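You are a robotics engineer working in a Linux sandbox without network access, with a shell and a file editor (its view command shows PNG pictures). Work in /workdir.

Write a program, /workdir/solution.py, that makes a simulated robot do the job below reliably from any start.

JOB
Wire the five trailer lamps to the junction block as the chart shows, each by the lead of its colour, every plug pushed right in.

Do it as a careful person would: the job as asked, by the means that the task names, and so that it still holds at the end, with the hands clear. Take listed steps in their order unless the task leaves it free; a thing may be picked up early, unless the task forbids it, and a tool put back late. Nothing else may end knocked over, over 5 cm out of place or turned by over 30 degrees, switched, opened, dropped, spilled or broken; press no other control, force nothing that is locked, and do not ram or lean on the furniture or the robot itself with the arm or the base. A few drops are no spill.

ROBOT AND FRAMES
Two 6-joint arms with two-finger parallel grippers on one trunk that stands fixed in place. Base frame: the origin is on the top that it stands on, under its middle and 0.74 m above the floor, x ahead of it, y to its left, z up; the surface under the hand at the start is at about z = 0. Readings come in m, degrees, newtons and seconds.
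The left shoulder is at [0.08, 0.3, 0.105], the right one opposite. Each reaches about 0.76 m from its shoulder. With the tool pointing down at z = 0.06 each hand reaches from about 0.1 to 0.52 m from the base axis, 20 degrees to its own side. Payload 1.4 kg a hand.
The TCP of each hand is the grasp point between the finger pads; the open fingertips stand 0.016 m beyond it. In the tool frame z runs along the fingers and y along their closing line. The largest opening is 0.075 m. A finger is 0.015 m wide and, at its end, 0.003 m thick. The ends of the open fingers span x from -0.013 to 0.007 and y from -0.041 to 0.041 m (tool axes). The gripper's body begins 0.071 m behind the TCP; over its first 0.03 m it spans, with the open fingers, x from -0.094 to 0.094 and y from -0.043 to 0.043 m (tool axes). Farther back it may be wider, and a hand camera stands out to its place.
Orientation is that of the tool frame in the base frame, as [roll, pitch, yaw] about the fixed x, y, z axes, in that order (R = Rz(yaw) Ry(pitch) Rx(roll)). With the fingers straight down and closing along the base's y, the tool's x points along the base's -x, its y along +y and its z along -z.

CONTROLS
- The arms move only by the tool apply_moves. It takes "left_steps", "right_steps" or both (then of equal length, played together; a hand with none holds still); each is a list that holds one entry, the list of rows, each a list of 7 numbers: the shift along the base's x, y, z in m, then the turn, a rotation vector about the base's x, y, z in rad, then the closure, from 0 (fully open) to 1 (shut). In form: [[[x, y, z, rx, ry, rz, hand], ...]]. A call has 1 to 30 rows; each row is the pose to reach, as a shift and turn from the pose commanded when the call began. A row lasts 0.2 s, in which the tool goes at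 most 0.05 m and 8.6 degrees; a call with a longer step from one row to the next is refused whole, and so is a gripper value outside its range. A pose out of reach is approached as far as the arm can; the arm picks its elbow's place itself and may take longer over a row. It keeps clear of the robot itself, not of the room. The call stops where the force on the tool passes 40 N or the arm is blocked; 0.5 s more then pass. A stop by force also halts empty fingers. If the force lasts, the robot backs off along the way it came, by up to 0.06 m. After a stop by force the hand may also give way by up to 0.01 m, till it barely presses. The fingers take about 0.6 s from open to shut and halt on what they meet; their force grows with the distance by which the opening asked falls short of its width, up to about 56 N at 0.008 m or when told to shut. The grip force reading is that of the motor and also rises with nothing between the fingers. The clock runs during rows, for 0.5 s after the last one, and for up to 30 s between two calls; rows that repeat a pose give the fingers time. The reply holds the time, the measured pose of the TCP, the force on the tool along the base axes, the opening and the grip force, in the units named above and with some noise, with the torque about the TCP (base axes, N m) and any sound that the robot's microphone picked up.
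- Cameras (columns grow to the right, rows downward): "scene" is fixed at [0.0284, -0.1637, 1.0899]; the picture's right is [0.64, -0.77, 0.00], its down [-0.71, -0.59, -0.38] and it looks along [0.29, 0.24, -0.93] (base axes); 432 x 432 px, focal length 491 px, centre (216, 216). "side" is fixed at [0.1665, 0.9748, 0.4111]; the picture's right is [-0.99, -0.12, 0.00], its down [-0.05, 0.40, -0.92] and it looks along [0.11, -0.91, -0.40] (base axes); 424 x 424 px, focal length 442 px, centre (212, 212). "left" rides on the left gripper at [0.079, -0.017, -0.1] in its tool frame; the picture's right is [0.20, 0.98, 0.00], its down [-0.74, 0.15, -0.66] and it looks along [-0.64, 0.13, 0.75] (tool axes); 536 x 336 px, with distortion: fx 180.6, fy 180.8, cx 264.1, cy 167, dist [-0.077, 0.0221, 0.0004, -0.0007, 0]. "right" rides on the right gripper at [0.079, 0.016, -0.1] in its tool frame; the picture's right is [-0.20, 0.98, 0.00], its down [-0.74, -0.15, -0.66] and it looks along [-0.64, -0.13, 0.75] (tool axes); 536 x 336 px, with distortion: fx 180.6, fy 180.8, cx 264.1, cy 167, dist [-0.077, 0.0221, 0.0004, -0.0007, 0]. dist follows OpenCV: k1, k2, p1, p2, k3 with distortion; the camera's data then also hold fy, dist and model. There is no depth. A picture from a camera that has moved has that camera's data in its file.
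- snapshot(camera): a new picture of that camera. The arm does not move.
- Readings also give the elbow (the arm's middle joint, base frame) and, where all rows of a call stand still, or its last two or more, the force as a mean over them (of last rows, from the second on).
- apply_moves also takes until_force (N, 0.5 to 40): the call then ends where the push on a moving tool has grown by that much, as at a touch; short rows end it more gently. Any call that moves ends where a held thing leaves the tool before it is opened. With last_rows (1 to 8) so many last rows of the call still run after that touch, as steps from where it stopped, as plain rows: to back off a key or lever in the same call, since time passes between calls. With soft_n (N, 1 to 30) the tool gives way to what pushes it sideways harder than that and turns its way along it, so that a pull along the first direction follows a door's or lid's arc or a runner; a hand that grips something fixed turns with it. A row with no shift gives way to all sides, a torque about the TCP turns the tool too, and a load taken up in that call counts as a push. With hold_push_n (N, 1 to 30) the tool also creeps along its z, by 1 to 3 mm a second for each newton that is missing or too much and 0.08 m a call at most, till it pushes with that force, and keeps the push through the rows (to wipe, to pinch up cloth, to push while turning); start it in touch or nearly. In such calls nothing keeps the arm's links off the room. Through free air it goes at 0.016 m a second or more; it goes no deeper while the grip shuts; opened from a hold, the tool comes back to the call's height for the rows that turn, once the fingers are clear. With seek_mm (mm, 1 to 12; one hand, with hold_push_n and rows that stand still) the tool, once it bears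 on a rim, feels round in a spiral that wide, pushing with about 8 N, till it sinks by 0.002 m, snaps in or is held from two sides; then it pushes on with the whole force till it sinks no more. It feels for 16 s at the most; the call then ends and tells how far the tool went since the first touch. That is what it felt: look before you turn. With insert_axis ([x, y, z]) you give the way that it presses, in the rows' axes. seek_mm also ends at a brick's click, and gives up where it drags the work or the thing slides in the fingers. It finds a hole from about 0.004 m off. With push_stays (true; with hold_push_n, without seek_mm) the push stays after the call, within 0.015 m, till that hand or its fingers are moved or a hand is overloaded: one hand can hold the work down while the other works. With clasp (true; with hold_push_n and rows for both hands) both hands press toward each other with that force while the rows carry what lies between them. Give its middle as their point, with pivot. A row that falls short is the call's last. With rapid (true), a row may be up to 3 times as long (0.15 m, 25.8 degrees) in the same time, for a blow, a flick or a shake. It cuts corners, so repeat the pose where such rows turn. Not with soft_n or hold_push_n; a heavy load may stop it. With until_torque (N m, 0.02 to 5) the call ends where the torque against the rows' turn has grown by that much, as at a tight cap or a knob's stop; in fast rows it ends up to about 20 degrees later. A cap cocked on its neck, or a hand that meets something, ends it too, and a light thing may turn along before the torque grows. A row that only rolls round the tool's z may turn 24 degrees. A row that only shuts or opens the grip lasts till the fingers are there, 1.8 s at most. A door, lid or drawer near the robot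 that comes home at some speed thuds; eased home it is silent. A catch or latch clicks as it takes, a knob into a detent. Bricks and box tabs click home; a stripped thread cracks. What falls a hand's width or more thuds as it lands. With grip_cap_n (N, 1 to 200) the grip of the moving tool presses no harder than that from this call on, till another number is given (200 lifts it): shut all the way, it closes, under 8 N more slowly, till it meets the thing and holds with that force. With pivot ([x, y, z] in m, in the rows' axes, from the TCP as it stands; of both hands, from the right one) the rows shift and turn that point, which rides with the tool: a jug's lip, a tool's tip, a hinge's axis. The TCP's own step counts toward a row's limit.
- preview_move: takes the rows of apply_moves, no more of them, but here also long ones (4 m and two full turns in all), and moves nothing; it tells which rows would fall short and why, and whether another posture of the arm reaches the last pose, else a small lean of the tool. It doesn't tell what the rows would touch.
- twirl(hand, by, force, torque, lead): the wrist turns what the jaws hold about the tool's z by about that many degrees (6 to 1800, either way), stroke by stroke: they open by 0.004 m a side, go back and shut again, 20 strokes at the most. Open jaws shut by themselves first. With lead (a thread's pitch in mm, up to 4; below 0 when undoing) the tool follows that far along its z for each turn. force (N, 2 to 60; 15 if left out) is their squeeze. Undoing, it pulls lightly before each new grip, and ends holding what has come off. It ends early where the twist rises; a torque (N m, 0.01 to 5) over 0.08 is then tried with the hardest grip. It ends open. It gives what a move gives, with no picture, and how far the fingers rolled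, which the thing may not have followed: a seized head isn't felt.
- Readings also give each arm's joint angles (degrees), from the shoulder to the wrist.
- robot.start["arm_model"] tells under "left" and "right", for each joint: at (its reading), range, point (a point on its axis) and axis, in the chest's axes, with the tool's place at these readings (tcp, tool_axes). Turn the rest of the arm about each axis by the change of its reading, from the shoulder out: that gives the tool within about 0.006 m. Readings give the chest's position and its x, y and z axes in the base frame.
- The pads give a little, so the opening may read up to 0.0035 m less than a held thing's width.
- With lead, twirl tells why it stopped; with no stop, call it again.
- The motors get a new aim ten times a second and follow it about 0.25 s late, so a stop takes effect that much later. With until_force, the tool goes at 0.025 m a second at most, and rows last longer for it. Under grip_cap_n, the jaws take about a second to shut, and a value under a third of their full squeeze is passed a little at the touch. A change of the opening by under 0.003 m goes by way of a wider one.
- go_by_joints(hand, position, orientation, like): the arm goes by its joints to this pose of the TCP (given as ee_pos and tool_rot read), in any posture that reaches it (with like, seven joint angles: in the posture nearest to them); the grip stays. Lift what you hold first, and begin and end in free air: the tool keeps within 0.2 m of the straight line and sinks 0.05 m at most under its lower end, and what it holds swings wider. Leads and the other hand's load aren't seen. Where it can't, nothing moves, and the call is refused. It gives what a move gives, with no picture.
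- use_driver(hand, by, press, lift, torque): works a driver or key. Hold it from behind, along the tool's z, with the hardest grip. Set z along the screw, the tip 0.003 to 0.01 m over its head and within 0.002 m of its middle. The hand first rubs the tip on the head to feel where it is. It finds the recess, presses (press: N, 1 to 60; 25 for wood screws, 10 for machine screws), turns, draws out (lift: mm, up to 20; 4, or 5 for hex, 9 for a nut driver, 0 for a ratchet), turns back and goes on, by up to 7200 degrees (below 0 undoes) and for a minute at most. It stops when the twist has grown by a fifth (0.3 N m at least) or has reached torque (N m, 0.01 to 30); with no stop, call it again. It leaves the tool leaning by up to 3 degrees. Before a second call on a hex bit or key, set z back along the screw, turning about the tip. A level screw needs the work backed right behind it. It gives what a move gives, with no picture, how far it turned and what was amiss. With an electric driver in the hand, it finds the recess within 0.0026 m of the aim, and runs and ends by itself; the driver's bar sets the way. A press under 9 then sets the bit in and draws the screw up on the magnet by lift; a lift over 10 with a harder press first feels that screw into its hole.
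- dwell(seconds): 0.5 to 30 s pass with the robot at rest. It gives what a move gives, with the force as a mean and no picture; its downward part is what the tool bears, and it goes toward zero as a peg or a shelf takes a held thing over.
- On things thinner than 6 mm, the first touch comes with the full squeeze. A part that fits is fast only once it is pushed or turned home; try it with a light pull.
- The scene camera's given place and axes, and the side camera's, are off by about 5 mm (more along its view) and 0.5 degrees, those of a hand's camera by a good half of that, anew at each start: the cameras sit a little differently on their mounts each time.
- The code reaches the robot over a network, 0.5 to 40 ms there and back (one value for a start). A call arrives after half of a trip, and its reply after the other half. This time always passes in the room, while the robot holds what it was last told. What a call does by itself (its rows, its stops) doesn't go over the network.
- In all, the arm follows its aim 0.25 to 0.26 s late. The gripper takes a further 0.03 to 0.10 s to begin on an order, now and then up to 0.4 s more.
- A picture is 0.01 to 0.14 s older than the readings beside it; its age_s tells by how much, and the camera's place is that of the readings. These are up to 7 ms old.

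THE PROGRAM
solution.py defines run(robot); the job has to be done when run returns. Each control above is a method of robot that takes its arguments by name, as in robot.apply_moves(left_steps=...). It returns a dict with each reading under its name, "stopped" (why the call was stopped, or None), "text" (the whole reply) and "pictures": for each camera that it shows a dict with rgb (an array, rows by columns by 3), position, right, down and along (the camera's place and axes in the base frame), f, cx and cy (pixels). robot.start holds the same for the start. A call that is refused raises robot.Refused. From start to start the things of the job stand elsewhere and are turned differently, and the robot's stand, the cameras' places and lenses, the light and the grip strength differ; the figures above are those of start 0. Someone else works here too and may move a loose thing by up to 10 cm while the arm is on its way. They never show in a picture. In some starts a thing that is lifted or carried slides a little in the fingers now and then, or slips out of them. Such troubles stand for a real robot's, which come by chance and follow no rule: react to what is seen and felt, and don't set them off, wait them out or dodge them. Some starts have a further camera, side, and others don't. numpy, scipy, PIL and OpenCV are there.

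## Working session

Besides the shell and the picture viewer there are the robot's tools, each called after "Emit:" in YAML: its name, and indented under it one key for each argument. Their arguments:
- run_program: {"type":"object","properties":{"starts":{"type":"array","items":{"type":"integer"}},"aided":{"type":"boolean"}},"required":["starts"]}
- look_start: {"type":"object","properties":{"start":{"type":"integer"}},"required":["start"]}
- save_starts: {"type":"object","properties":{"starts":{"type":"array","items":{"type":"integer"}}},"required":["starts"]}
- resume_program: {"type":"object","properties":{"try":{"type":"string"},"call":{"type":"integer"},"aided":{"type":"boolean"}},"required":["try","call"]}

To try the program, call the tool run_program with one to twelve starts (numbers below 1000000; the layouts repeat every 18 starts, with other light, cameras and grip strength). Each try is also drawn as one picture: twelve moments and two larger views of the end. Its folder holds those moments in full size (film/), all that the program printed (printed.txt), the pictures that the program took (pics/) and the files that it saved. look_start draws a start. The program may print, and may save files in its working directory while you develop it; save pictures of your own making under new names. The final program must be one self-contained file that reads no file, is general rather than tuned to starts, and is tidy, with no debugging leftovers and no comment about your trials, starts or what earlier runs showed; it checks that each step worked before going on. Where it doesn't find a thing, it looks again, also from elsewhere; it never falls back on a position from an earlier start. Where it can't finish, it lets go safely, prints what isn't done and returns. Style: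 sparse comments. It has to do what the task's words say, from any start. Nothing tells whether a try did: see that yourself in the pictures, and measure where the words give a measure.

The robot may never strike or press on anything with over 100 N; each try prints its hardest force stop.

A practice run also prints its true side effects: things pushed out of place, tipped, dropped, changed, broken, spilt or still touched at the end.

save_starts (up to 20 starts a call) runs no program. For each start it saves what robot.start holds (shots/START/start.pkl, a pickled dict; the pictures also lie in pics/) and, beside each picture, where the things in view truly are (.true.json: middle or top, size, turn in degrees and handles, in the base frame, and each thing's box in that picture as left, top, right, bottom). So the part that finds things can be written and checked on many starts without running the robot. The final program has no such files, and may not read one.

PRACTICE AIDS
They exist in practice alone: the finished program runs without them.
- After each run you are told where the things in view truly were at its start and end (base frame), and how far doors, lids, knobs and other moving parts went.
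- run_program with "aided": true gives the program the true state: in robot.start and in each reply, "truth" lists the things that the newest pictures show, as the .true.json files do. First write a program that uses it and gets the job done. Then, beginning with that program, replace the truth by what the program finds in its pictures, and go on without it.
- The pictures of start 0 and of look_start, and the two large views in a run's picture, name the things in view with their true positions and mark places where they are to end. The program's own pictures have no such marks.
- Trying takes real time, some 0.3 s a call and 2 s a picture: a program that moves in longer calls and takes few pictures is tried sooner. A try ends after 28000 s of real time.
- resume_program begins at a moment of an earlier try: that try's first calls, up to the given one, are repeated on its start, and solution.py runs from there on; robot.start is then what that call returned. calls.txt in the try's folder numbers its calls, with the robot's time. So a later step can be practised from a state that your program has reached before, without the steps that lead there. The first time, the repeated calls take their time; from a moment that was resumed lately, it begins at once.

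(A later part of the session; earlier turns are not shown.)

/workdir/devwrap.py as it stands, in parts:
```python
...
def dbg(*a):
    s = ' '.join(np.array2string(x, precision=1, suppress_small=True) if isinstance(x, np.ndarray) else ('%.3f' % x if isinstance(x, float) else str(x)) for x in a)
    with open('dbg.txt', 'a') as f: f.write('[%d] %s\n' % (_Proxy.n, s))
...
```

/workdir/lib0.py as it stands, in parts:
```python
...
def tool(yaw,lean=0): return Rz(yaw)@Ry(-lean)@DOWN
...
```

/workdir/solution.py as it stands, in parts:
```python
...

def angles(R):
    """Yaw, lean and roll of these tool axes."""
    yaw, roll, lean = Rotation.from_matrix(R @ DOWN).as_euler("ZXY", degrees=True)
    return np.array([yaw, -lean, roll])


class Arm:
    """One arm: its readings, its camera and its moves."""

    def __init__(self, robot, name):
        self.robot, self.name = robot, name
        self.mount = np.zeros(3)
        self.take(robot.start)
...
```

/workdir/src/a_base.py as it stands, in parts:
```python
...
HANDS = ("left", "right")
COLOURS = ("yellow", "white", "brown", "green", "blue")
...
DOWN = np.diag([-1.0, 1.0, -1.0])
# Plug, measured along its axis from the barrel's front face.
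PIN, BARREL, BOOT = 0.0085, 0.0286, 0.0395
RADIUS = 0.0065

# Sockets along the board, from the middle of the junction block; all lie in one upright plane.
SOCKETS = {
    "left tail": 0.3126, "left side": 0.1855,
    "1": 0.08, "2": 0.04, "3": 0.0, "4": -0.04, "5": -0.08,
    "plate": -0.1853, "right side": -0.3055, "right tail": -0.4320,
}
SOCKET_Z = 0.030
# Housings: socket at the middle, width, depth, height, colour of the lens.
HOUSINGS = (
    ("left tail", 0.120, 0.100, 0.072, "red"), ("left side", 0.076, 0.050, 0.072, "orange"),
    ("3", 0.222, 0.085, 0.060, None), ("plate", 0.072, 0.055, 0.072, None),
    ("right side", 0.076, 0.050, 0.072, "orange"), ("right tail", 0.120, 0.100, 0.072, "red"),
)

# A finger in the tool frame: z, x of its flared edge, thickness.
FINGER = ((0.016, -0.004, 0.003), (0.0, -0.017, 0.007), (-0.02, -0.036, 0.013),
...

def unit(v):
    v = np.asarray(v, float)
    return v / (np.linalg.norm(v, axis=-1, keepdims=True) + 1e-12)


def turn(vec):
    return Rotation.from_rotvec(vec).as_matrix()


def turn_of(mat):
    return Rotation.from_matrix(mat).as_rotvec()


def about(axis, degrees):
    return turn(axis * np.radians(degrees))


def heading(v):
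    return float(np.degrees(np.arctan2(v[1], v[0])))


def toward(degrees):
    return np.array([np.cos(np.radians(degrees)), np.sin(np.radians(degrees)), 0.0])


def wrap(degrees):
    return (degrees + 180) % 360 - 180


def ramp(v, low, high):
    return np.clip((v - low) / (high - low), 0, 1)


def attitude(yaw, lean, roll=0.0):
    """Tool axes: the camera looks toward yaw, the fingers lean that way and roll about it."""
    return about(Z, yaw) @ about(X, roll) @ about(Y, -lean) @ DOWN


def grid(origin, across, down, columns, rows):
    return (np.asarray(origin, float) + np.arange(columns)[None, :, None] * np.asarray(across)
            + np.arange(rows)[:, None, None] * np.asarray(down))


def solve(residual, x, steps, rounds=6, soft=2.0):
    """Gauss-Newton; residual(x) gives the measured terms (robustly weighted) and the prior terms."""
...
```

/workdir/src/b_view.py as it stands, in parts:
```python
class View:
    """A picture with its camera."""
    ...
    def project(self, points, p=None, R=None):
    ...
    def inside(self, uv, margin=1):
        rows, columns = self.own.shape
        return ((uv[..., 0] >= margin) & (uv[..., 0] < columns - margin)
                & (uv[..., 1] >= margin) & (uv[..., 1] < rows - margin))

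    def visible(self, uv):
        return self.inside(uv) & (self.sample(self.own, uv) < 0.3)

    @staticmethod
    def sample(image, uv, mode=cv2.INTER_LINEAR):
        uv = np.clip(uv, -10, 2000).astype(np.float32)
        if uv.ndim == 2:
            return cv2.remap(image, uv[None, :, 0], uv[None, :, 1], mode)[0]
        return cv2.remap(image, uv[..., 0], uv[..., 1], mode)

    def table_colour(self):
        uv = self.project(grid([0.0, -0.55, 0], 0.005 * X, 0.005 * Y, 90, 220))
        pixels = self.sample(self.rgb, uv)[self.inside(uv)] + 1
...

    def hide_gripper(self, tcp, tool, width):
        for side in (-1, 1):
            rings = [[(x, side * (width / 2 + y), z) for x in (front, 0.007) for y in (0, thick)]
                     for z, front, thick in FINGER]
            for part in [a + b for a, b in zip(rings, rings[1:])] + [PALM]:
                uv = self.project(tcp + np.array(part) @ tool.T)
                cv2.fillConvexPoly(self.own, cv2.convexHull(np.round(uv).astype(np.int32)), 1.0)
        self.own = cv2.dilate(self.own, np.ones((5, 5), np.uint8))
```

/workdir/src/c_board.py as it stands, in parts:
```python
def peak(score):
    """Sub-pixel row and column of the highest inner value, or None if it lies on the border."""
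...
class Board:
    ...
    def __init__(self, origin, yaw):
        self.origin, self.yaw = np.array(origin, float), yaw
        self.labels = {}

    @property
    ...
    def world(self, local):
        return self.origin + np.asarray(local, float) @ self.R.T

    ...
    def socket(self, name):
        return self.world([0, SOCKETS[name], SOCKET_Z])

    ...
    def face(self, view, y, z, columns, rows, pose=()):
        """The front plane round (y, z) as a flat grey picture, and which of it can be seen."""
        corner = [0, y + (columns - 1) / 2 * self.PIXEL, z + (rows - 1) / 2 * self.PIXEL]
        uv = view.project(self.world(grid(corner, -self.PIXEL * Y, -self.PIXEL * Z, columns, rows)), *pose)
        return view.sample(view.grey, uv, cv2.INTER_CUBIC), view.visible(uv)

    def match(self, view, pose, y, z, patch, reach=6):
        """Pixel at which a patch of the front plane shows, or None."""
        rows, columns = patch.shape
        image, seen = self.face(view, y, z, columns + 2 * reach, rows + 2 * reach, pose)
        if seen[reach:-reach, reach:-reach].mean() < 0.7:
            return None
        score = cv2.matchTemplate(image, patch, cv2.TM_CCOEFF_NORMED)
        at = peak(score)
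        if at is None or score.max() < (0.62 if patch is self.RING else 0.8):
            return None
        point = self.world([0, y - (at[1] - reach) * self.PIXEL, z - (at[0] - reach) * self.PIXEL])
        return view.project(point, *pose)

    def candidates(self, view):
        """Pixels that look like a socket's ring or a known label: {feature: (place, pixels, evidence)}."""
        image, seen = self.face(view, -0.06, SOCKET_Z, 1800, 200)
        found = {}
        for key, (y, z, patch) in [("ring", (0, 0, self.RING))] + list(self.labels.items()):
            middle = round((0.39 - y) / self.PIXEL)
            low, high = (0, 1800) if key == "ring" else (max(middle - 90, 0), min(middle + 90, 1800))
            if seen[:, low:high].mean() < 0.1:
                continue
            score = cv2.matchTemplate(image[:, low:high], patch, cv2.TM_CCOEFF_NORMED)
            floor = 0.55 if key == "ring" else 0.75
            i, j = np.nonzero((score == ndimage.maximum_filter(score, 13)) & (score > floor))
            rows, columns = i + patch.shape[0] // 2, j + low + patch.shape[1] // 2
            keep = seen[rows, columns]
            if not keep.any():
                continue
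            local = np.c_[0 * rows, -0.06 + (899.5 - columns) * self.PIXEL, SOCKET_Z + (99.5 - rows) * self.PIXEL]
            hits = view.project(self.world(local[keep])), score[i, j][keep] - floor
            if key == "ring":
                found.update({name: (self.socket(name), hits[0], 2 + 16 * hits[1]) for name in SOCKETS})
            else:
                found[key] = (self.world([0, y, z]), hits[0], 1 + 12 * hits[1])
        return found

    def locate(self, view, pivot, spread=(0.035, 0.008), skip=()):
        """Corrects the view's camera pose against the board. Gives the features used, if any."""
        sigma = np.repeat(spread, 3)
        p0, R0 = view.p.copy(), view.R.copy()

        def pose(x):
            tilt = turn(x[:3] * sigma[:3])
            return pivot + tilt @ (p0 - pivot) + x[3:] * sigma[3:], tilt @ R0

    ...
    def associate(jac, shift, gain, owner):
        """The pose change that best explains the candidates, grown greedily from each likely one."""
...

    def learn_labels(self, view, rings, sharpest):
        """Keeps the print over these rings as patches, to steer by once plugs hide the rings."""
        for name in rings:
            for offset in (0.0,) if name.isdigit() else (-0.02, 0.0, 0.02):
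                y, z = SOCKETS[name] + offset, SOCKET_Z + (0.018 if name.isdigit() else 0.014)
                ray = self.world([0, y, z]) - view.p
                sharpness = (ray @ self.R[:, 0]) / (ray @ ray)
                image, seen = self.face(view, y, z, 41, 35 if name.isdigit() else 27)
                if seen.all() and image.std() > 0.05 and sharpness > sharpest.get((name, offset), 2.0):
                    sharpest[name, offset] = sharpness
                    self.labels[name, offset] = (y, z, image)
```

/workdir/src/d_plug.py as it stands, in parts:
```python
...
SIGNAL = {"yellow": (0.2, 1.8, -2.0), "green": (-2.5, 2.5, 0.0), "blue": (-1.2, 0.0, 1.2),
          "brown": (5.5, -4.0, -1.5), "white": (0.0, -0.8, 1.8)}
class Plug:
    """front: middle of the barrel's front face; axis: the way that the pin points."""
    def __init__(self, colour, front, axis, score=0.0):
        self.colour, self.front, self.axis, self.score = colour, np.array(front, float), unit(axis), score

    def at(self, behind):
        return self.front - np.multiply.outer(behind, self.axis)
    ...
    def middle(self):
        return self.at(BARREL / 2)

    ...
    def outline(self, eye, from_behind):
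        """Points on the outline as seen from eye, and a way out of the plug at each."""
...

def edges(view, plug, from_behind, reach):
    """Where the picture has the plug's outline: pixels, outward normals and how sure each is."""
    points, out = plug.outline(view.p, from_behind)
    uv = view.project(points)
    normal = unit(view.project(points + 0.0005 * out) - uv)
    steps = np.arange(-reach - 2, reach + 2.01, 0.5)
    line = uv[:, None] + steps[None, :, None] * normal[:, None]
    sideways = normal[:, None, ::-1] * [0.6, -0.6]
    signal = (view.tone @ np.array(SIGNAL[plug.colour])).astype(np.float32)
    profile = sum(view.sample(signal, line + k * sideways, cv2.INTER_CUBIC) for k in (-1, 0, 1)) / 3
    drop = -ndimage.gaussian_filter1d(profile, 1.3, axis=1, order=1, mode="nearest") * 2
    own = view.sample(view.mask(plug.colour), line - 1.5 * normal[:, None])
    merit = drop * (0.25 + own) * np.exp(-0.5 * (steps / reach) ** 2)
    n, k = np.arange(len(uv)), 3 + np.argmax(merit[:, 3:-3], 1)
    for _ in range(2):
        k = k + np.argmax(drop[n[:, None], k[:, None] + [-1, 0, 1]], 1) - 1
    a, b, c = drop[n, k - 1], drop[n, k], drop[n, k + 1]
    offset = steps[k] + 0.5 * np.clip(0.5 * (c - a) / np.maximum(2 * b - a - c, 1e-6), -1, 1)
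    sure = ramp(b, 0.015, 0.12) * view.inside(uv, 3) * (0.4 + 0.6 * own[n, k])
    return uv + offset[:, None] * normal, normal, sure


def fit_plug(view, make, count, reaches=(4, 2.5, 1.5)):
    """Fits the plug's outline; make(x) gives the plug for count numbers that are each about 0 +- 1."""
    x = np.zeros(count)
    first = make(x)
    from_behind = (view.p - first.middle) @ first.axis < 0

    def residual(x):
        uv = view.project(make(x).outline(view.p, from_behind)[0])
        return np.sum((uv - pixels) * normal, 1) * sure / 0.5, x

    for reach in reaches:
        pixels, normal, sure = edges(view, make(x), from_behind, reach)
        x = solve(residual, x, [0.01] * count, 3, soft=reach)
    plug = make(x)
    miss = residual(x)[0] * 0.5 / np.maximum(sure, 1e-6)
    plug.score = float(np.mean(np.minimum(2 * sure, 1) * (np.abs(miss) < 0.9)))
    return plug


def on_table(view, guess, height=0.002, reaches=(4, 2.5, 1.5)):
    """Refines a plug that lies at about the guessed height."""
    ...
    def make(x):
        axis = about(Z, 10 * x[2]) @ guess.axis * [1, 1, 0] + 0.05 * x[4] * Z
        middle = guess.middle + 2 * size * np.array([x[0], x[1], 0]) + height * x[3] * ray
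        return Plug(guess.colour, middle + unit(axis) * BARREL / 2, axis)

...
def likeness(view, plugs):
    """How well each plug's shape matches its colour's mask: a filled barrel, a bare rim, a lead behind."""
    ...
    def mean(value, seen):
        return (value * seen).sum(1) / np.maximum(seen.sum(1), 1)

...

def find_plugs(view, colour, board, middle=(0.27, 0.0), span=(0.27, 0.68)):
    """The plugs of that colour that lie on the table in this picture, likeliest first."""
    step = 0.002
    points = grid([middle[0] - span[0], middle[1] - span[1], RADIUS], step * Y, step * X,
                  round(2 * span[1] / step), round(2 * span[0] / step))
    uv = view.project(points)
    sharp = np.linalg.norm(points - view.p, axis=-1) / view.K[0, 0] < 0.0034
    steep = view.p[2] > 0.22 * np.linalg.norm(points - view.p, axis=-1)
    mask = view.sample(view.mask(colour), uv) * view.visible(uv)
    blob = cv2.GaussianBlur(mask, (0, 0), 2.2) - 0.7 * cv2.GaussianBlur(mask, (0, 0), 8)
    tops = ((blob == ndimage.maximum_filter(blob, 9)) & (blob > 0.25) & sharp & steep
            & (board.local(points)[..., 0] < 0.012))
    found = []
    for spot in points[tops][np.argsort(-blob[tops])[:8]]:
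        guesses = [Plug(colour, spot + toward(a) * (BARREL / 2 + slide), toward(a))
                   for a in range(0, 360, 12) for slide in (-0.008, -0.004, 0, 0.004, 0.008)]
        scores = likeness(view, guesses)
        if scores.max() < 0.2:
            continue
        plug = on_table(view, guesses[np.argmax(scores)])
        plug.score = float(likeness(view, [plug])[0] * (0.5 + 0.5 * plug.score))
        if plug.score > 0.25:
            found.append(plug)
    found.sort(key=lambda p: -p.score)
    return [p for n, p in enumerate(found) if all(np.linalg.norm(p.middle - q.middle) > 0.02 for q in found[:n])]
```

View /workdir/v/a.png

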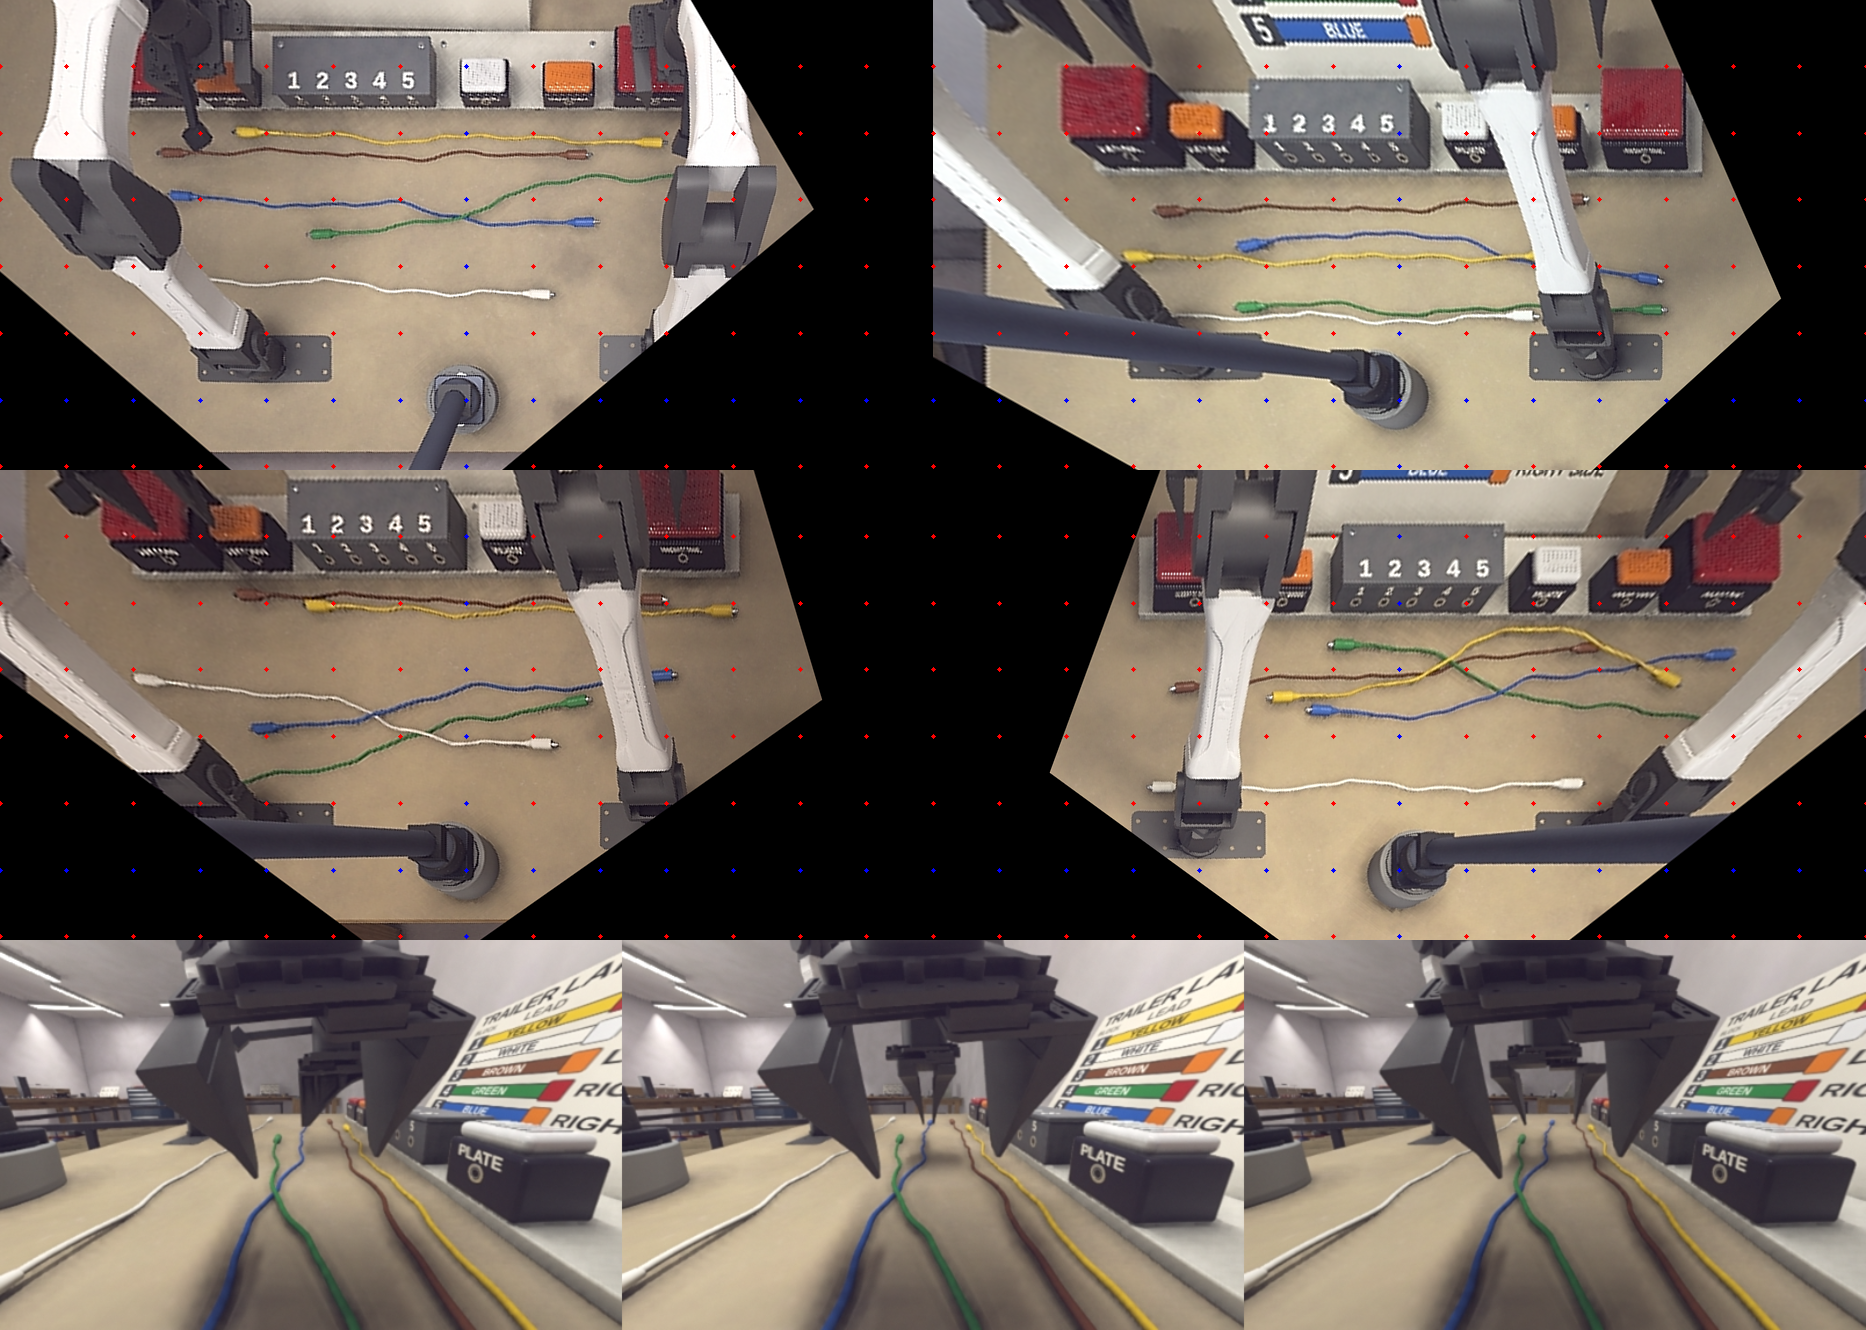

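```bash
cd /workdir; python3 - <<'E'
import re
s=open('src/a_base.py').read()
s=s.replace("SOCKET_Z = 0.030","SOCKET_Z = 0.035")
a=s.index("# A finger in the tool frame"); b=s.index("def unit(")
s=s[:a]+'''# A finger in the tool frame: z, x of its flared edge, thickness. Its straight edge is at x = 0.007.
FINGER = np.array([(0.016, -0.0035, 0.0015), (0.010, -0.0102, 0.0028), (0.001, -0.0174, 0.0043),
                   (-0.013, -0.0263, 0.0067), (-0.030, -0.0376, 0.0137), (-0.047, -0.094, 0.024),
                   (-0.062, -0.094, 0.030)])
PALM = np.array(list(itertools.product((-0.085, 0.012), (-0.05, 0.05), (-0.062, -0.1))))
# Where the axis of a held plug crosses the pads, and how far behind the barrel's front that is.
PAD = np.array([0.001, 0.0, 0.010])
HOLD = 0.021
# The fingers lean this far toward the pin, so that they clear the housings when the plug is home.
LEAN = 35


'''+s[b:]
s=s.replace('''PIN, BARREL, BOOT = 0.0085, 0.0286, 0.0395
RADIUS = 0.0065
''','''PIN, BARREL, BOOT = 0.0085, 0.0286, 0.0395
RADIUS = 0.0065
LEAD_RADIUS, LEAD_LENGTH = 0.0023, 0.55
''')
s=s.replace('''def grid(''','''def angles(R):
    """Yaw, lean and roll of these tool axes."""
    yaw, roll, lean = Rotation.from_matrix(R @ DOWN).as_euler("ZXY", degrees=True)
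    return np.array([yaw, -lean, roll])


def apart(a, b):
    """Distance across the table."""
    return np.linalg.norm((np.asarray(a) - b)[..., :2], axis=-1)


def grid(''')
open('src/a_base.py','w').write(s)

s=open('src/b_view.py').read()
a=s.index("    def hide_gripper")
s=s[:a]+'''    def clutter(self, but):
        return np.max([self.mask(colour) for colour in COLOURS if colour != but], 0)

    def hide(self, points):
        uv = np.round(self.project(points) * 8).astype(np.int32)
        cv2.fillConvexPoly(self.own, cv2.convexHull(uv), 1.0, cv2.LINE_8, 3)

    def hide_gripper(self, tcp, tool, width):
        for side in (-1, 1):
            rings = [[(x, side * (width / 2 + y), z) for x, y in ((flare, 0), (0.007, 0), (0.007, thick), (flare, thick / 2))]
                     for z, flare, thick in FINGER]
            for a, b in zip(rings, rings[1:]):
                self.hide(tcp + np.array(a + b) @ tool.T)
        self.hide(tcp + PALM @ tool.T)
        self.own = cv2.dilate(self.own, np.ones((3, 3), np.uint8))

    def edges(self, signal, uv, normal, reach, weight=None):
        """Where the signal drops most along each normal: the pixels, the drops and the weights just inside."""
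        steps = np.arange(-reach - 2, reach + 2.01, 0.5)
        line = uv[:, None] + steps[None, :, None] * normal[:, None]
        sideways = normal[:, None, ::-1] * [0.6, -0.6]
        profile = sum(self.sample(signal, line + k * sideways, cv2.INTER_CUBIC) for k in (-1, 0, 1)) / 3
        drop = -2 * ndimage.gaussian_filter1d(profile, 1.3, axis=1, order=1, mode="nearest")
        inner = np.ones_like(drop) if weight is None else self.sample(weight, line - 1.5 * normal[:, None])
        merit = drop * (0.25 + inner) * np.exp(-0.5 * (steps / reach) ** 2)
        n, k = np.arange(len(uv)), 3 + np.argmax(merit[:, 3:-3], 1)
        for _ in range(2):
            k = k + np.argmax(drop[n[:, None], k[:, None] + [-1, 0, 1]], 1) - 1
        a, b, c = drop[n, k - 1], drop[n, k], drop[n, k + 1]
        offset = steps[k] + 0.5 * np.clip(0.5 * (c - a) / np.maximum(2 * b - a - c, 1e-6), -1, 1)
        return uv + offset[:, None] * normal, b * self.inside(uv, 3), inner[n, k]
'''
open('src/b_view.py','w').write(s)

s=open('src/d_plug.py').read()
a=s.index("def edges("); b=s.index("def fit_plug")
s=s[:a]+s[b:]
s=s.replace('''    for reach in reaches:
        pixels, normal, sure = edges(view, make(x), from_behind, reach)
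''','''    signal = (view.tone @ np.array(SIGNAL[first.colour])).astype(np.float32)
    for reach in reaches:
        points, out = make(x).outline(view.p, from_behind)
        uv = view.project(points)
        normal = unit(view.project(points + 0.0005 * out) - uv)
        pixels, drop, own = view.edges(signal, uv, normal, reach, view.mask(first.colour))
        sure = ramp(drop, 0.015, 0.12) * (0.4 + 0.6 * own)
''')
a=s.index("def find_plugs")
s=s[:a]+'''def find_plugs(view, colour, plausible, middle=(0.27, 0.0), span=(0.27, 0.68)):
    """The plugs of that colour that lie on the table in this picture, likeliest first."""
    step = 0.002
    points = grid([middle[0] - span[0], middle[1] - span[1], RADIUS], step * Y, step * X,
                  round(2 * span[1] / step), round(2 * span[0] / step))
    uv = view.project(points)
    distance = np.linalg.norm(points - view.p, axis=-1)
    mask = view.sample(view.mask(colour), uv) * view.visible(uv)
    blob = cv2.GaussianBlur(mask, (0, 0), 2.2) - 0.7 * cv2.GaussianBlur(mask, (0, 0), 8)
    tops = ((blob == ndimage.maximum_filter(blob, 9)) & (blob > 0.22)
            & (distance < 0.0034 * view.K[0, 0]) & (view.p[2] > 0.22 * distance))
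    spots = (spot for spot in points[tops][np.argsort(-blob[tops])] if plausible(view, spot, colour))
    found = []
    for spot in itertools.islice(spots, 7):
        guesses = [Plug(colour, spot + toward(a) * (BARREL / 2 + slide), toward(a))
                   for a in range(0, 360, 12) for slide in (-0.008, -0.004, 0, 0.004, 0.008)]
        scores = likeness(view, guesses)
        if scores.max() < 0.2:
            continue
        plug = on_table(view, guesses[np.argmax(scores)])
        plug.score = float(likeness(view, [plug])[0] * (0.5 + 0.5 * plug.score))
        plug.view = view
        if plug.score > 0.25:
            found.append(plug)
    found.sort(key=lambda p: -p.score)
    return [p for n, p in enumerate(found) if all(apart(p.middle, q.middle) > 0.02 for q in found[:n])]


def trace(view, plug, length=0.3, step=0.005):
    """Points along the lead behind this plug, as far as it shows."""
    turns = np.arange(-40, 41, 4)
    point, way = plug.at(BOOT) - 0.003 * Z, heading(-plug.axis)
    line, lost = [], 0
    while len(line) * step < length and lost < 7:
        ahead = point + np.array([toward(way + t) for t in turns])[:, None] * np.arange(1, 6)[:, None] * step
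        uv = view.project(ahead)
        support = (view.sample(view.mask(plug.colour), uv) * view.visible(uv)).mean(1) * (1 - (turns / 90) ** 2)
        lost = 0 if support.max() > 0.15 else lost + 1
        way += 0 if lost else turns[np.argmax(support)]
        point = point + step * toward(way)
        line.append(point)
    return np.array(line[:len(line) - lost]).reshape(-1, 3)


def on_lead(view, colour, point, axis, reach):
    """The nearby stretch of that lead: a point on it, its direction and how well it shows."""
    offsets, turns = np.arange(-reach, reach + 1e-4, 0.0007), np.arange(-30, 31, 5)
    ways = np.array([about(Z, t) @ axis for t in turns])
    centres = point + np.outer(offsets, np.cross(Z, axis))
    line = centres[:, None, None] + ways[None, :, None] * np.linspace(-0.012, 0.012, 9)[:, None]
    shown = view.sample(view.mask(colour), view.project(line.reshape(-1, 9, 3))).mean(1).reshape(len(offsets), -1)
    merit = ndimage.gaussian_filter(shown, (2.5, 0.7)) * (1 - 0.3 * (offsets / reach) ** 2)[:, None]
    i, j = np.unravel_index(np.argmax(merit), merit.shape)
    return centres[i], ways[j], shown[i, j]


def room(view, colour, point, axis, radius):
    """How far from this point of a lead the next thing lies, on its right and on its left."""
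    offsets = np.arange(radius + 0.001, 0.025, 0.001)
    free = []
    for side in (-1, 1):
        uv = view.project(grid(point - 0.007 * axis - (radius - LEAD_RADIUS) * Z + side * offsets[0] * np.cross(Z, axis),
                               0.002 * axis, side * 0.001 * np.cross(Z, axis), 7, len(offsets)))
        own = view.sample(view.mask(colour), uv) * (offsets > radius + 0.006)[:, None]
        taken = np.sort(np.maximum(view.sample(view.clutter(colour), uv), own), 1)[:, -2] > 0.4
        free.append(offsets[np.argmax(taken)] if taken.any() else 0.025)
    return np.array(free)
'''
s=s.replace("        self.colour, self.front, self.axis, self.score = colour, np.array(front, float), unit(axis), score\n","        self.colour, self.front, self.axis, self.score = colour, np.array(front, float), unit(axis), score\n        self.view = None\n")
open('src/d_plug.py','w').write(s)

s=open('src/c_board.py').read()
a=s.index("    def match("); b=s.index("    def candidates")
s=s[:a]+'''    def match(self, view, pose, y, z, patch, reach):
        """Pixel at which a patch of the front plane shows, or None."""
        rows, columns = patch.shape
        image, seen = self.face(view, y, z, columns + 2 * reach, rows + 2 * reach, pose)
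        seen = ndimage.minimum_filter(seen, 5)[reach:-reach, reach:-reach]
        if seen.mean() < (0.75 if patch is self.RING else 0.35) or patch[seen].std() < 0.5 * patch.std():
            return None
        score = np.nan_to_num(cv2.matchTemplate(image, patch, cv2.TM_CCOEFF_NORMED, mask=seen.astype(np.uint8)))
        at = peak(score)
        if at is None or score.max() < (0.62 if patch is self.RING else 0.8):
            return None
        point = self.world([0, y - (at[1] - reach) * self.PIXEL, z - (at[0] - reach) * self.PIXEL])
        return view.project(point, *pose)

'''+s[b:]
a=s.index("    def locate("); b=s.index("    @staticmethod\n    def associate")
s=s[:a]+'''    def locate(self, view, pivot, close=False):
        """Corrects the view's camera pose against the board. Gives the features used, if any."""
        sigma = np.repeat((0.006, 0.0012) if close else (0.035, 0.009), 3)
        p0, R0 = view.p.copy(), view.R.copy()

        def pose(x):
            tilt = turn(x[:3] * sigma[:3])
            return pivot + tilt @ (p0 - pivot) + x[3:] * sigma[3:], tilt @ R0

        x = np.zeros(6) if close else self.search(view, pose)
        if x is None:
            return []
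        features = {name: (y, SOCKET_Z, self.RING) for name, y in SOCKETS.items() if name not in self.filled}
        features.update(self.labels)
        for reach in (9, 5):
            hits = {k: self.match(view, pose(x), *v, reach) for k, v in features.items()}
            keys = [k for k in hits if hits[k] is not None]
            if not keys:
                return []
            places = np.array([self.world([0, *features[k][:2]]) for k in keys])
            pixels = np.array([hits[k] for k in keys])
            x = solve(lambda x: ((view.project(places, *pose(x)) - pixels).ravel() / 0.3, x), x, [0.01] * 6, 4)
        view.p, view.R = pose(x)
        return [k for k, miss in zip(keys, np.linalg.norm(view.project(places) - pixels, axis=1)) if miss < 1.0]

    def search(self, view, pose):
        found = [v for k, v in self.candidates(view).items() if k not in self.filled]
        if not found:
            return None
        places = np.array([v[0] for v in found])
        base = view.project(places)
        jac = np.stack([(view.project(places, *pose(d)) - base) / 0.1 for d in 0.1 * np.eye(6)], -1)
        pairs = [(n, uv - base[n], gain) for n, v in enumerate(found) for uv, gain in zip(*v[1:])]
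        owner, shift, gain = (np.array(column) for column in zip(*pairs))
        return self.associate(jac[owner], shift, gain, owner)

'''+s[b:]
s=s.replace("        self.labels = {}\n","        self.labels, self.sharpness = {}, {}\n        self.filled = {}\n")
s=s.replace("def learn_labels(self, view, rings, sharpest):","def learn_labels(self, view, rings):").replace("sharpest.get(","self.sharpness.get(").replace("sharpest[name","self.sharpness[name")
open('src/c_board.py','w').write(s)
E
cat > src/e_arm.py <<'E'


SIDE = {"left": 1, "right": -1}
UPPER_ARM, FOREARM = 0.264, 0.2522
# N m for each radian that a joint is held off its aim, from the shoulder to the wrist.
STIFFNESS = (300, 300, 300, 12, 12, 12)
# Balls (x, y, z, radius) that fill a finger, y from its pad, and the rest of the hand.
FINGER_BALLS = np.array([(0.005, 0.001, 0.014, 0.002), (-0.004, 0.001, 0.014, 0.002), (-0.017, 0.001, -0.002, 0.002),
                         (0.005, 0.003, -0.002, 0.002), (-0.027, 0.002, -0.018, 0.003), (0.003, 0.005, -0.018, 0.004),
                         (-0.036, 0.005, -0.032, 0.006), (0.001, 0.008, -0.032, 0.007), (-0.003, 0.011, -0.047, 0.011),
                         (-0.035, 0.011, -0.05, 0.011), (-0.072, 0.01, -0.058, 0.018)])
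HAND_BALLS = np.array([(-0.055, 0, -0.09, 0.042), (-0.005, 0, -0.09, 0.035), (0.045, 0, -0.11, 0.02),
                       (0.085, 0, -0.107, 0.027), (-0.044, 0, -0.15, 0.042)])


def shoulder_of(hand):
    return np.array([0.06, 0.3 * SIDE[hand], 0.105])


class Posture:
    """The joints of an arm whose tool is at p, R; spare is how many degrees the tightest of them has left."""

    def __init__(self, hand, p, R):
        self.p, self.R = p, R
        base = shoulder_of(hand)
        centre = p - 0.044 * R[:, 0] - 0.1662 * R[:, 2]
        out = unit((centre - base) * [1, 1, 0])
        across = np.array([-out[1], out[0], 0.0])
        sideways = R[:, 2] @ across
        link = unit(R[:, 2] - sideways * across)
        wrist, shoulder = centre - 0.074 * link, base + 0.02 * out
        r, h = (wrist - shoulder) @ out, wrist[2] - shoulder[2]
        cosine = (r * r + h * h - UPPER_ARM ** 2 - FOREARM ** 2) / (2 * UPPER_ARM * FOREARM)
        bend = np.arccos(np.clip(cosine, -1, 1))
        rise = np.arctan2(r, h) - np.arctan2(FOREARM * np.sin(bend), UPPER_ARM + FOREARM * np.cos(bend))
        pitch = np.degrees(np.arctan2(link @ out, link[2]) % (2 * np.pi) - rise - bend) - 13.75
        pivot = link[2] * out - (link @ out) * Z
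        self.twist = np.degrees(np.arctan2(-(R[:, 1] @ pivot), R[:, 0] @ pivot))
        self.spare = min(88 - abs(pitch), 118 - abs(self.twist), 80 - np.degrees(np.arcsin(abs(sideways))),
                         150 - np.degrees(bend), (0.95 - cosine) * 100, 70 + np.degrees(rise), 125 - abs(heading(out)))
        elbow = shoulder + UPPER_ARM * (np.sin(rise) * out + np.cos(rise) * Z)
        self.points = np.array([base, shoulder, elbow, wrist, centre, centre])
        self.axes = np.array([Z, across, across, across, pivot, R[:, 2]])

    def strained(self, force, at):
        """The pose to command, so that the soft joints press with this force while the tool stays put."""
        p, R = self.p, self.R
        for point, axis, stiffness in reversed(list(zip(self.points, self.axes, STIFFNESS))):
            give = turn(axis * (axis @ np.cross(at - point, force)) / stiffness)
            p, R = point + give @ (p - point), give @ R
        return p, R

    def hand_balls(self, opening):
        finger = FINGER_BALLS + [0, opening / 2, 0, 0]
        balls = np.r_[finger, finger * [1, -1, 1, 1], HAND_BALLS]
        return np.c_[self.p + balls[:, :3] @ self.R.T, balls[:, 3]]

    def link_balls(self):
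        """Balls that fill the links; the first seven are the upper arm."""
        shoulder, elbow, wrist, centre = self.points[1:5]
        line = np.r_[np.linspace(shoulder, elbow, 7), np.linspace(elbow, wrist, 7)[1:], [centre]]
        return np.c_[line, np.r_[np.full(6, 0.038), 0.055, 0.06, 0.055, np.full(3, 0.042), 0.055, 0.055]]


def finger_outline(width):
    """Points on the outline of the open fingers as the hand's camera sees it, and a point inside for each."""
    z = np.r_[np.arange(0.010, -0.015, -0.003), -0.018, -0.022, -0.026]
    flare, thick = (np.interp(-z, -FINGER[:, 0], FINGER[:, k]) for k in (1, 2))
    ridge, flank = np.c_[0 * z + 0.007, width / 2 + thick, z], np.c_[flare, 0 * z + width / 2, z]
    tip = np.tile([0.0062, width / 2 + 0.0013, 0.0142], (3, 1))
    points = np.r_[ridge, flank, tip]
    along = np.r_[np.gradient(ridge, axis=0), np.gradient(flank, axis=0), 0 * tip + Y]
    inner = np.r_[flank, ridge, tip - [0.004, 0, 0.008]]
    return [np.r_[a, a * [1, -1, 1]] for a in (points, unit(along), inner)]


class Arm:
    """One arm: its readings, its camera and its moves."""

    def __init__(self, robot, name):
        self.robot, self.name = robot, name
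        self.take(robot.start)
        self.opening = self.width
        view = View(robot.start["pictures"][name])
        self.eye = (view.p - self.p) @ self.R, self.R.T @ view.R
        self.mount = np.zeros(3)
        self.fixes = []

    def take(self, reply):
        self.p = np.array(reply[self.name + "_ee_pos"], float)
        self.R = Rotation.from_euler("xyz", reply[self.name + "_tool_rot"], degrees=True).as_matrix()
        self.width = reply[self.name + "_width"]
        self.force = np.array(reply[self.name + "_ft_force"], float)
        self.reply = reply

    def look(self):
        view = View(self.robot.snapshot(camera=self.name)["pictures"][self.name])
        self.R = view.R @ self.eye[1].T
        self.p = view.p - self.R @ self.eye[0]
        view.p = view.p + self.R @ self.mount
        view.hide_gripper(self.p, self.R, self.width)
        return view

    def pose_in(self, view):
        """The tool's pose that goes with this view's camera pose."""
        R = view.R @ self.eye[1].T
        return view.p - R @ (self.eye[0] + self.mount), R

    def calibrate(self, views):
        """Finds how the camera sits on its mount, from the outline of the fully open fingers."""
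        points, along, inner = finger_outline(0.075)

        def shown(spots, x):
            return views[0].project(spots, self.eye[0] + 0.003 * x, self.eye[1])

        brightest = np.sort([view.grey for view in views], 0)[-2:].mean(0)
        x = np.zeros(3)
        for reach in (7, 4, 2, 2):
            uv = shown(points, x)
            normal = unit(shown(points + 0.0005 * along, x) - uv)[:, ::-1] * [1, -1]
            normal *= np.sign(np.sum(normal * (uv - shown(inner, x)), 1))[:, None]
            pixels, drop, _ = views[0].edges(-brightest, uv, normal, reach)
            sure = ramp(drop, 0.04, 0.15) / 0.4
            x = solve(lambda x: (np.sum((shown(points, x) - pixels) * normal, 1) * sure, x), x, [0.01] * 3, 4, reach)
        dbg("mount", self.name, 3 * x, np.median(np.abs(np.sum((shown(points, x) - pixels) * normal, 1))), int((sure > 1).sum()))
        self.mount = 0.003 * x

    def fix(self, p):
        """Shift and tilt from the read pose to the true one, as last measured nearest to p."""
        if not self.fixes:
            return np.zeros(3), np.eye(3)
        return min(reversed(self.fixes), key=lambda f: max(np.linalg.norm(f[0] - p), 0.04))[1:]

    def as_read(self, p, R):
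        shift, tilt = self.fix(p)
        return p - shift, tilt.T @ R

    def play(self, poses, opening=None, origin=None, **options):
        """One call through these poses, reckoned from origin or the measured pose. Tells whether it ran to its end."""
        self.opening = self.opening if opening is None else opening
        closure = float(np.clip(1 - self.opening / 0.075, 0, 1))
        p0, R0 = origin or (self.p, self.R)
        rows = [[*map(float, p - p0), *map(float, turn_of(R @ R0.T)), closure] for p, R in poses]
        self.take(self.robot.apply_moves(**{self.name + "_steps": [rows]}, **options))
        return not self.reply["stopped"]

    def path(self, stations, step=0.04):
        """Poses from here through these stations; the hand turns the way round that the wrist allows."""
        ends = []
        for p, R in [(self.p, self.R), *stations]:
            bearing, turned = heading(p - shoulder_of(self.name)), angles(R)
            ends.append(np.r_[p, bearing + wrap(turned[0] - bearing), turned[1:]])
        poses = []
        for start, change in zip(ends, np.diff(ends, axis=0)):
            count = int(np.ceil(np.hypot(np.linalg.norm(change[:3]) / step, np.linalg.norm(change[3:]) / 7) + 1e-9))
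            poses += [(v[:3], attitude(*v[3:])) for v in start + np.outer(np.arange(1, count + 1) / count, change)]
        return poses

    def go(self, *stations, step=0.04, opening=None, settle=0, **options):
        """Moves through these stations. Tells whether the tool got to the last one."""
        poses, origin = self.path(stations, step), (self.p, self.R)
        while poses:
            count = 1
            while count < min(len(poses), 28) and np.linalg.norm(turn_of(poses[count][1] @ origin[1].T)) < 1.9:
                count += 1
            part, poses = poses[:count], poses[count:]
            if not self.play(part + part[-1:] * (0 if poses else settle), opening, origin, **options):
                return False
            origin = part[-1]
            if np.linalg.norm(self.p - origin[0]) > 0.025 or np.linalg.norm(turn_of(self.R @ origin[1].T)) > 0.15:
                return False
        return True

    def shift(self, by, **options):
        return self.go((self.p + by, self.R), **options)

    def grip(self, opening):
        return self.play([(self.p, self.R)] * 2, opening)

    def touch_down(self, p, R):
        """Lowers the hand to p and on, until the fingertips touch."""
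        for _ in range(2):
            self.go((p, R), (p - 0.014 * Z, R), step=0.0045, until_force=6)
            if self.p[2] < p[2] + 0.007:
                break
E
cat > src/f_cell.py <<'E'


def box_gap(balls, boxes):
    outside = np.maximum(boxes[:, 0] - balls[:, None, :3], balls[:, None, :3] - boxes[:, 1])
    return (np.linalg.norm(np.maximum(outside, 0), axis=2) + np.minimum(outside.max(2), 0) - balls[:, 3:]).min()


def ball_gap(a, b):
    return (np.linalg.norm(a[:, None, :3] - b[:, :3], axis=2) - a[:, 3:] - b[:, 3]).min()


class Cell:
    """What the arms must keep clear of, and the ways round it."""

    STAND = np.array([((-0.05, -0.05, -1), (0.05, 0.05, 0.09)), ((-0.02, -0.02, -1), (0.02, 0.02, 2))]
                     + [((0.025, y - 0.1, -1), (0.097, y + 0.1, 0.02)) for y in (-0.3, 0.3)]
                     + [((0.02, y - 0.042, -1), (0.105, y + 0.042, 0.14)) for y in (-0.3, 0.3)])
    BOARD = ([((0, SOCKETS[name] - width / 2, -1), (depth, SOCKETS[name] + width / 2, height))
              for name, width, depth, height, _ in HOUSINGS]
             + [((0.13, -0.4, -1), (0.4, 0.3, 0.28)), ((-2, -2, -1), (2, -0.68, 2))])

    def __init__(self, board, arms):
        self.board, self.arms = board, arms

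    def fixed_gap(self, balls):
        plugs = [((-0.06, SOCKETS[name] - 0.008, 0.024), (0, SOCKETS[name] + 0.008, 0.042)) for name in self.board.filled]
        local = np.c_[self.board.local(balls[:, :3]), balls[:, 3]]
        return min(box_gap(local, np.array(self.BOARD + plugs)), box_gap(balls, self.STAND))

    def balls(self, hand):
        arm = self.arms[hand]
        posture = Posture(hand, arm.p, arm.R)
        return np.r_[posture.hand_balls(arm.opening), posture.link_balls()]

    def margins(self, hand, p, R, opening=0.024):
        """Degrees that the joints have left at this pose, and the gap to the nearest thing."""
        posture = Posture(hand, p, R)
        if posture.spare < 0:
            return posture.spare, -1.0
        own, links = posture.hand_balls(opening), posture.link_balls()
        moving = np.r_[own, links[4:]]
        other = self.balls(HANDS[1 - HANDS.index(hand)])
        return posture.spare, min(self.fixed_gap(moving), ball_gap(own, links[:7]), ball_gap(moving, other) - 0.01)

    def strain(self, hand, p, R, opening=0.024):
        """How tight this pose is: 0 with room to spare, infinite if it can't be had."""
        spare, gap = self.margins(hand, p, R, opening)
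        return np.inf if spare < 3 or gap < 0.001 else float(ramp(spare, 14, 3) + 1.5 * ramp(gap, 0.014, 0.001))

    def in_sight(self, view, spot, colour):
        """Whether a plug of that colour could lie at this spot and show in this view."""
        x, y, _ = self.board.local(spot)
        if x > (-0.014 if colour == "white" else 0.03) or not -0.66 < y < 0.64 or spot[0] < 0.05:
            return False
        way = view.p - spot
        far = np.arange(0.03, min(np.linalg.norm(way) - 0.13, 0.7), 0.012)
        ray = np.c_[spot + np.outer(np.r_[0.01, far], unit(way)), np.zeros(len(far) + 1)]
        if colour != "white":
            return all(self.board.filled[name] != colour or ball_gap(ray, np.c_[
                self.board.socket(name) - np.outer([0.005, 0.02, 0.035], self.board.R[:, 0]), [0.018] * 3]) > 0
                for name in self.board.filled)
        return self.fixed_gap(ray) > 0.004 and all(ball_gap(ray, links) > 0 for links in view.links)

    def route(self, arm, goal, opening):
        """Stations that lead up, across and down to the goal, or None."""
        start, base = (arm.p, arm.R), shoulder_of(arm.name) * [1, 1, 0]

        def easy(share, height):
            out = ((1 - share) * arm.p + share * goal[0] - base) * [1, 1, 0]
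            return base + unit(out) * np.clip(np.linalg.norm(out), 0.26, 0.4) + height * Z, attitude(heading(out), 25)

        ends = [self.margins(arm.name, *pose, opening) for pose in (start, goal)]
        least = min(0.004, *(gap - 0.002 for _, gap in ends))
        for shares, height in itertools.product(((), (0.5,), (0.1, 0.9), (0.0, 0.5, 1.0)), (0.115, 0.085)):
            up, over = ((p + max(height - p[2], 0) * Z, R) for p, R in (start, goal))
            stations = [up] * (up[0][2] > arm.p[2] + 0.005) + [easy(share, 0.125) for share in shares] + [over]
            stations += [goal] * (over[0][2] > goal[0][2])
            checks = (self.margins(arm.name, *pose, opening) for pose in arm.path(stations, 0.025))
            if all(spare > 0.5 and gap > least for spare, gap in checks):
                return stations
        return None
E
```

```text
(no output)
```

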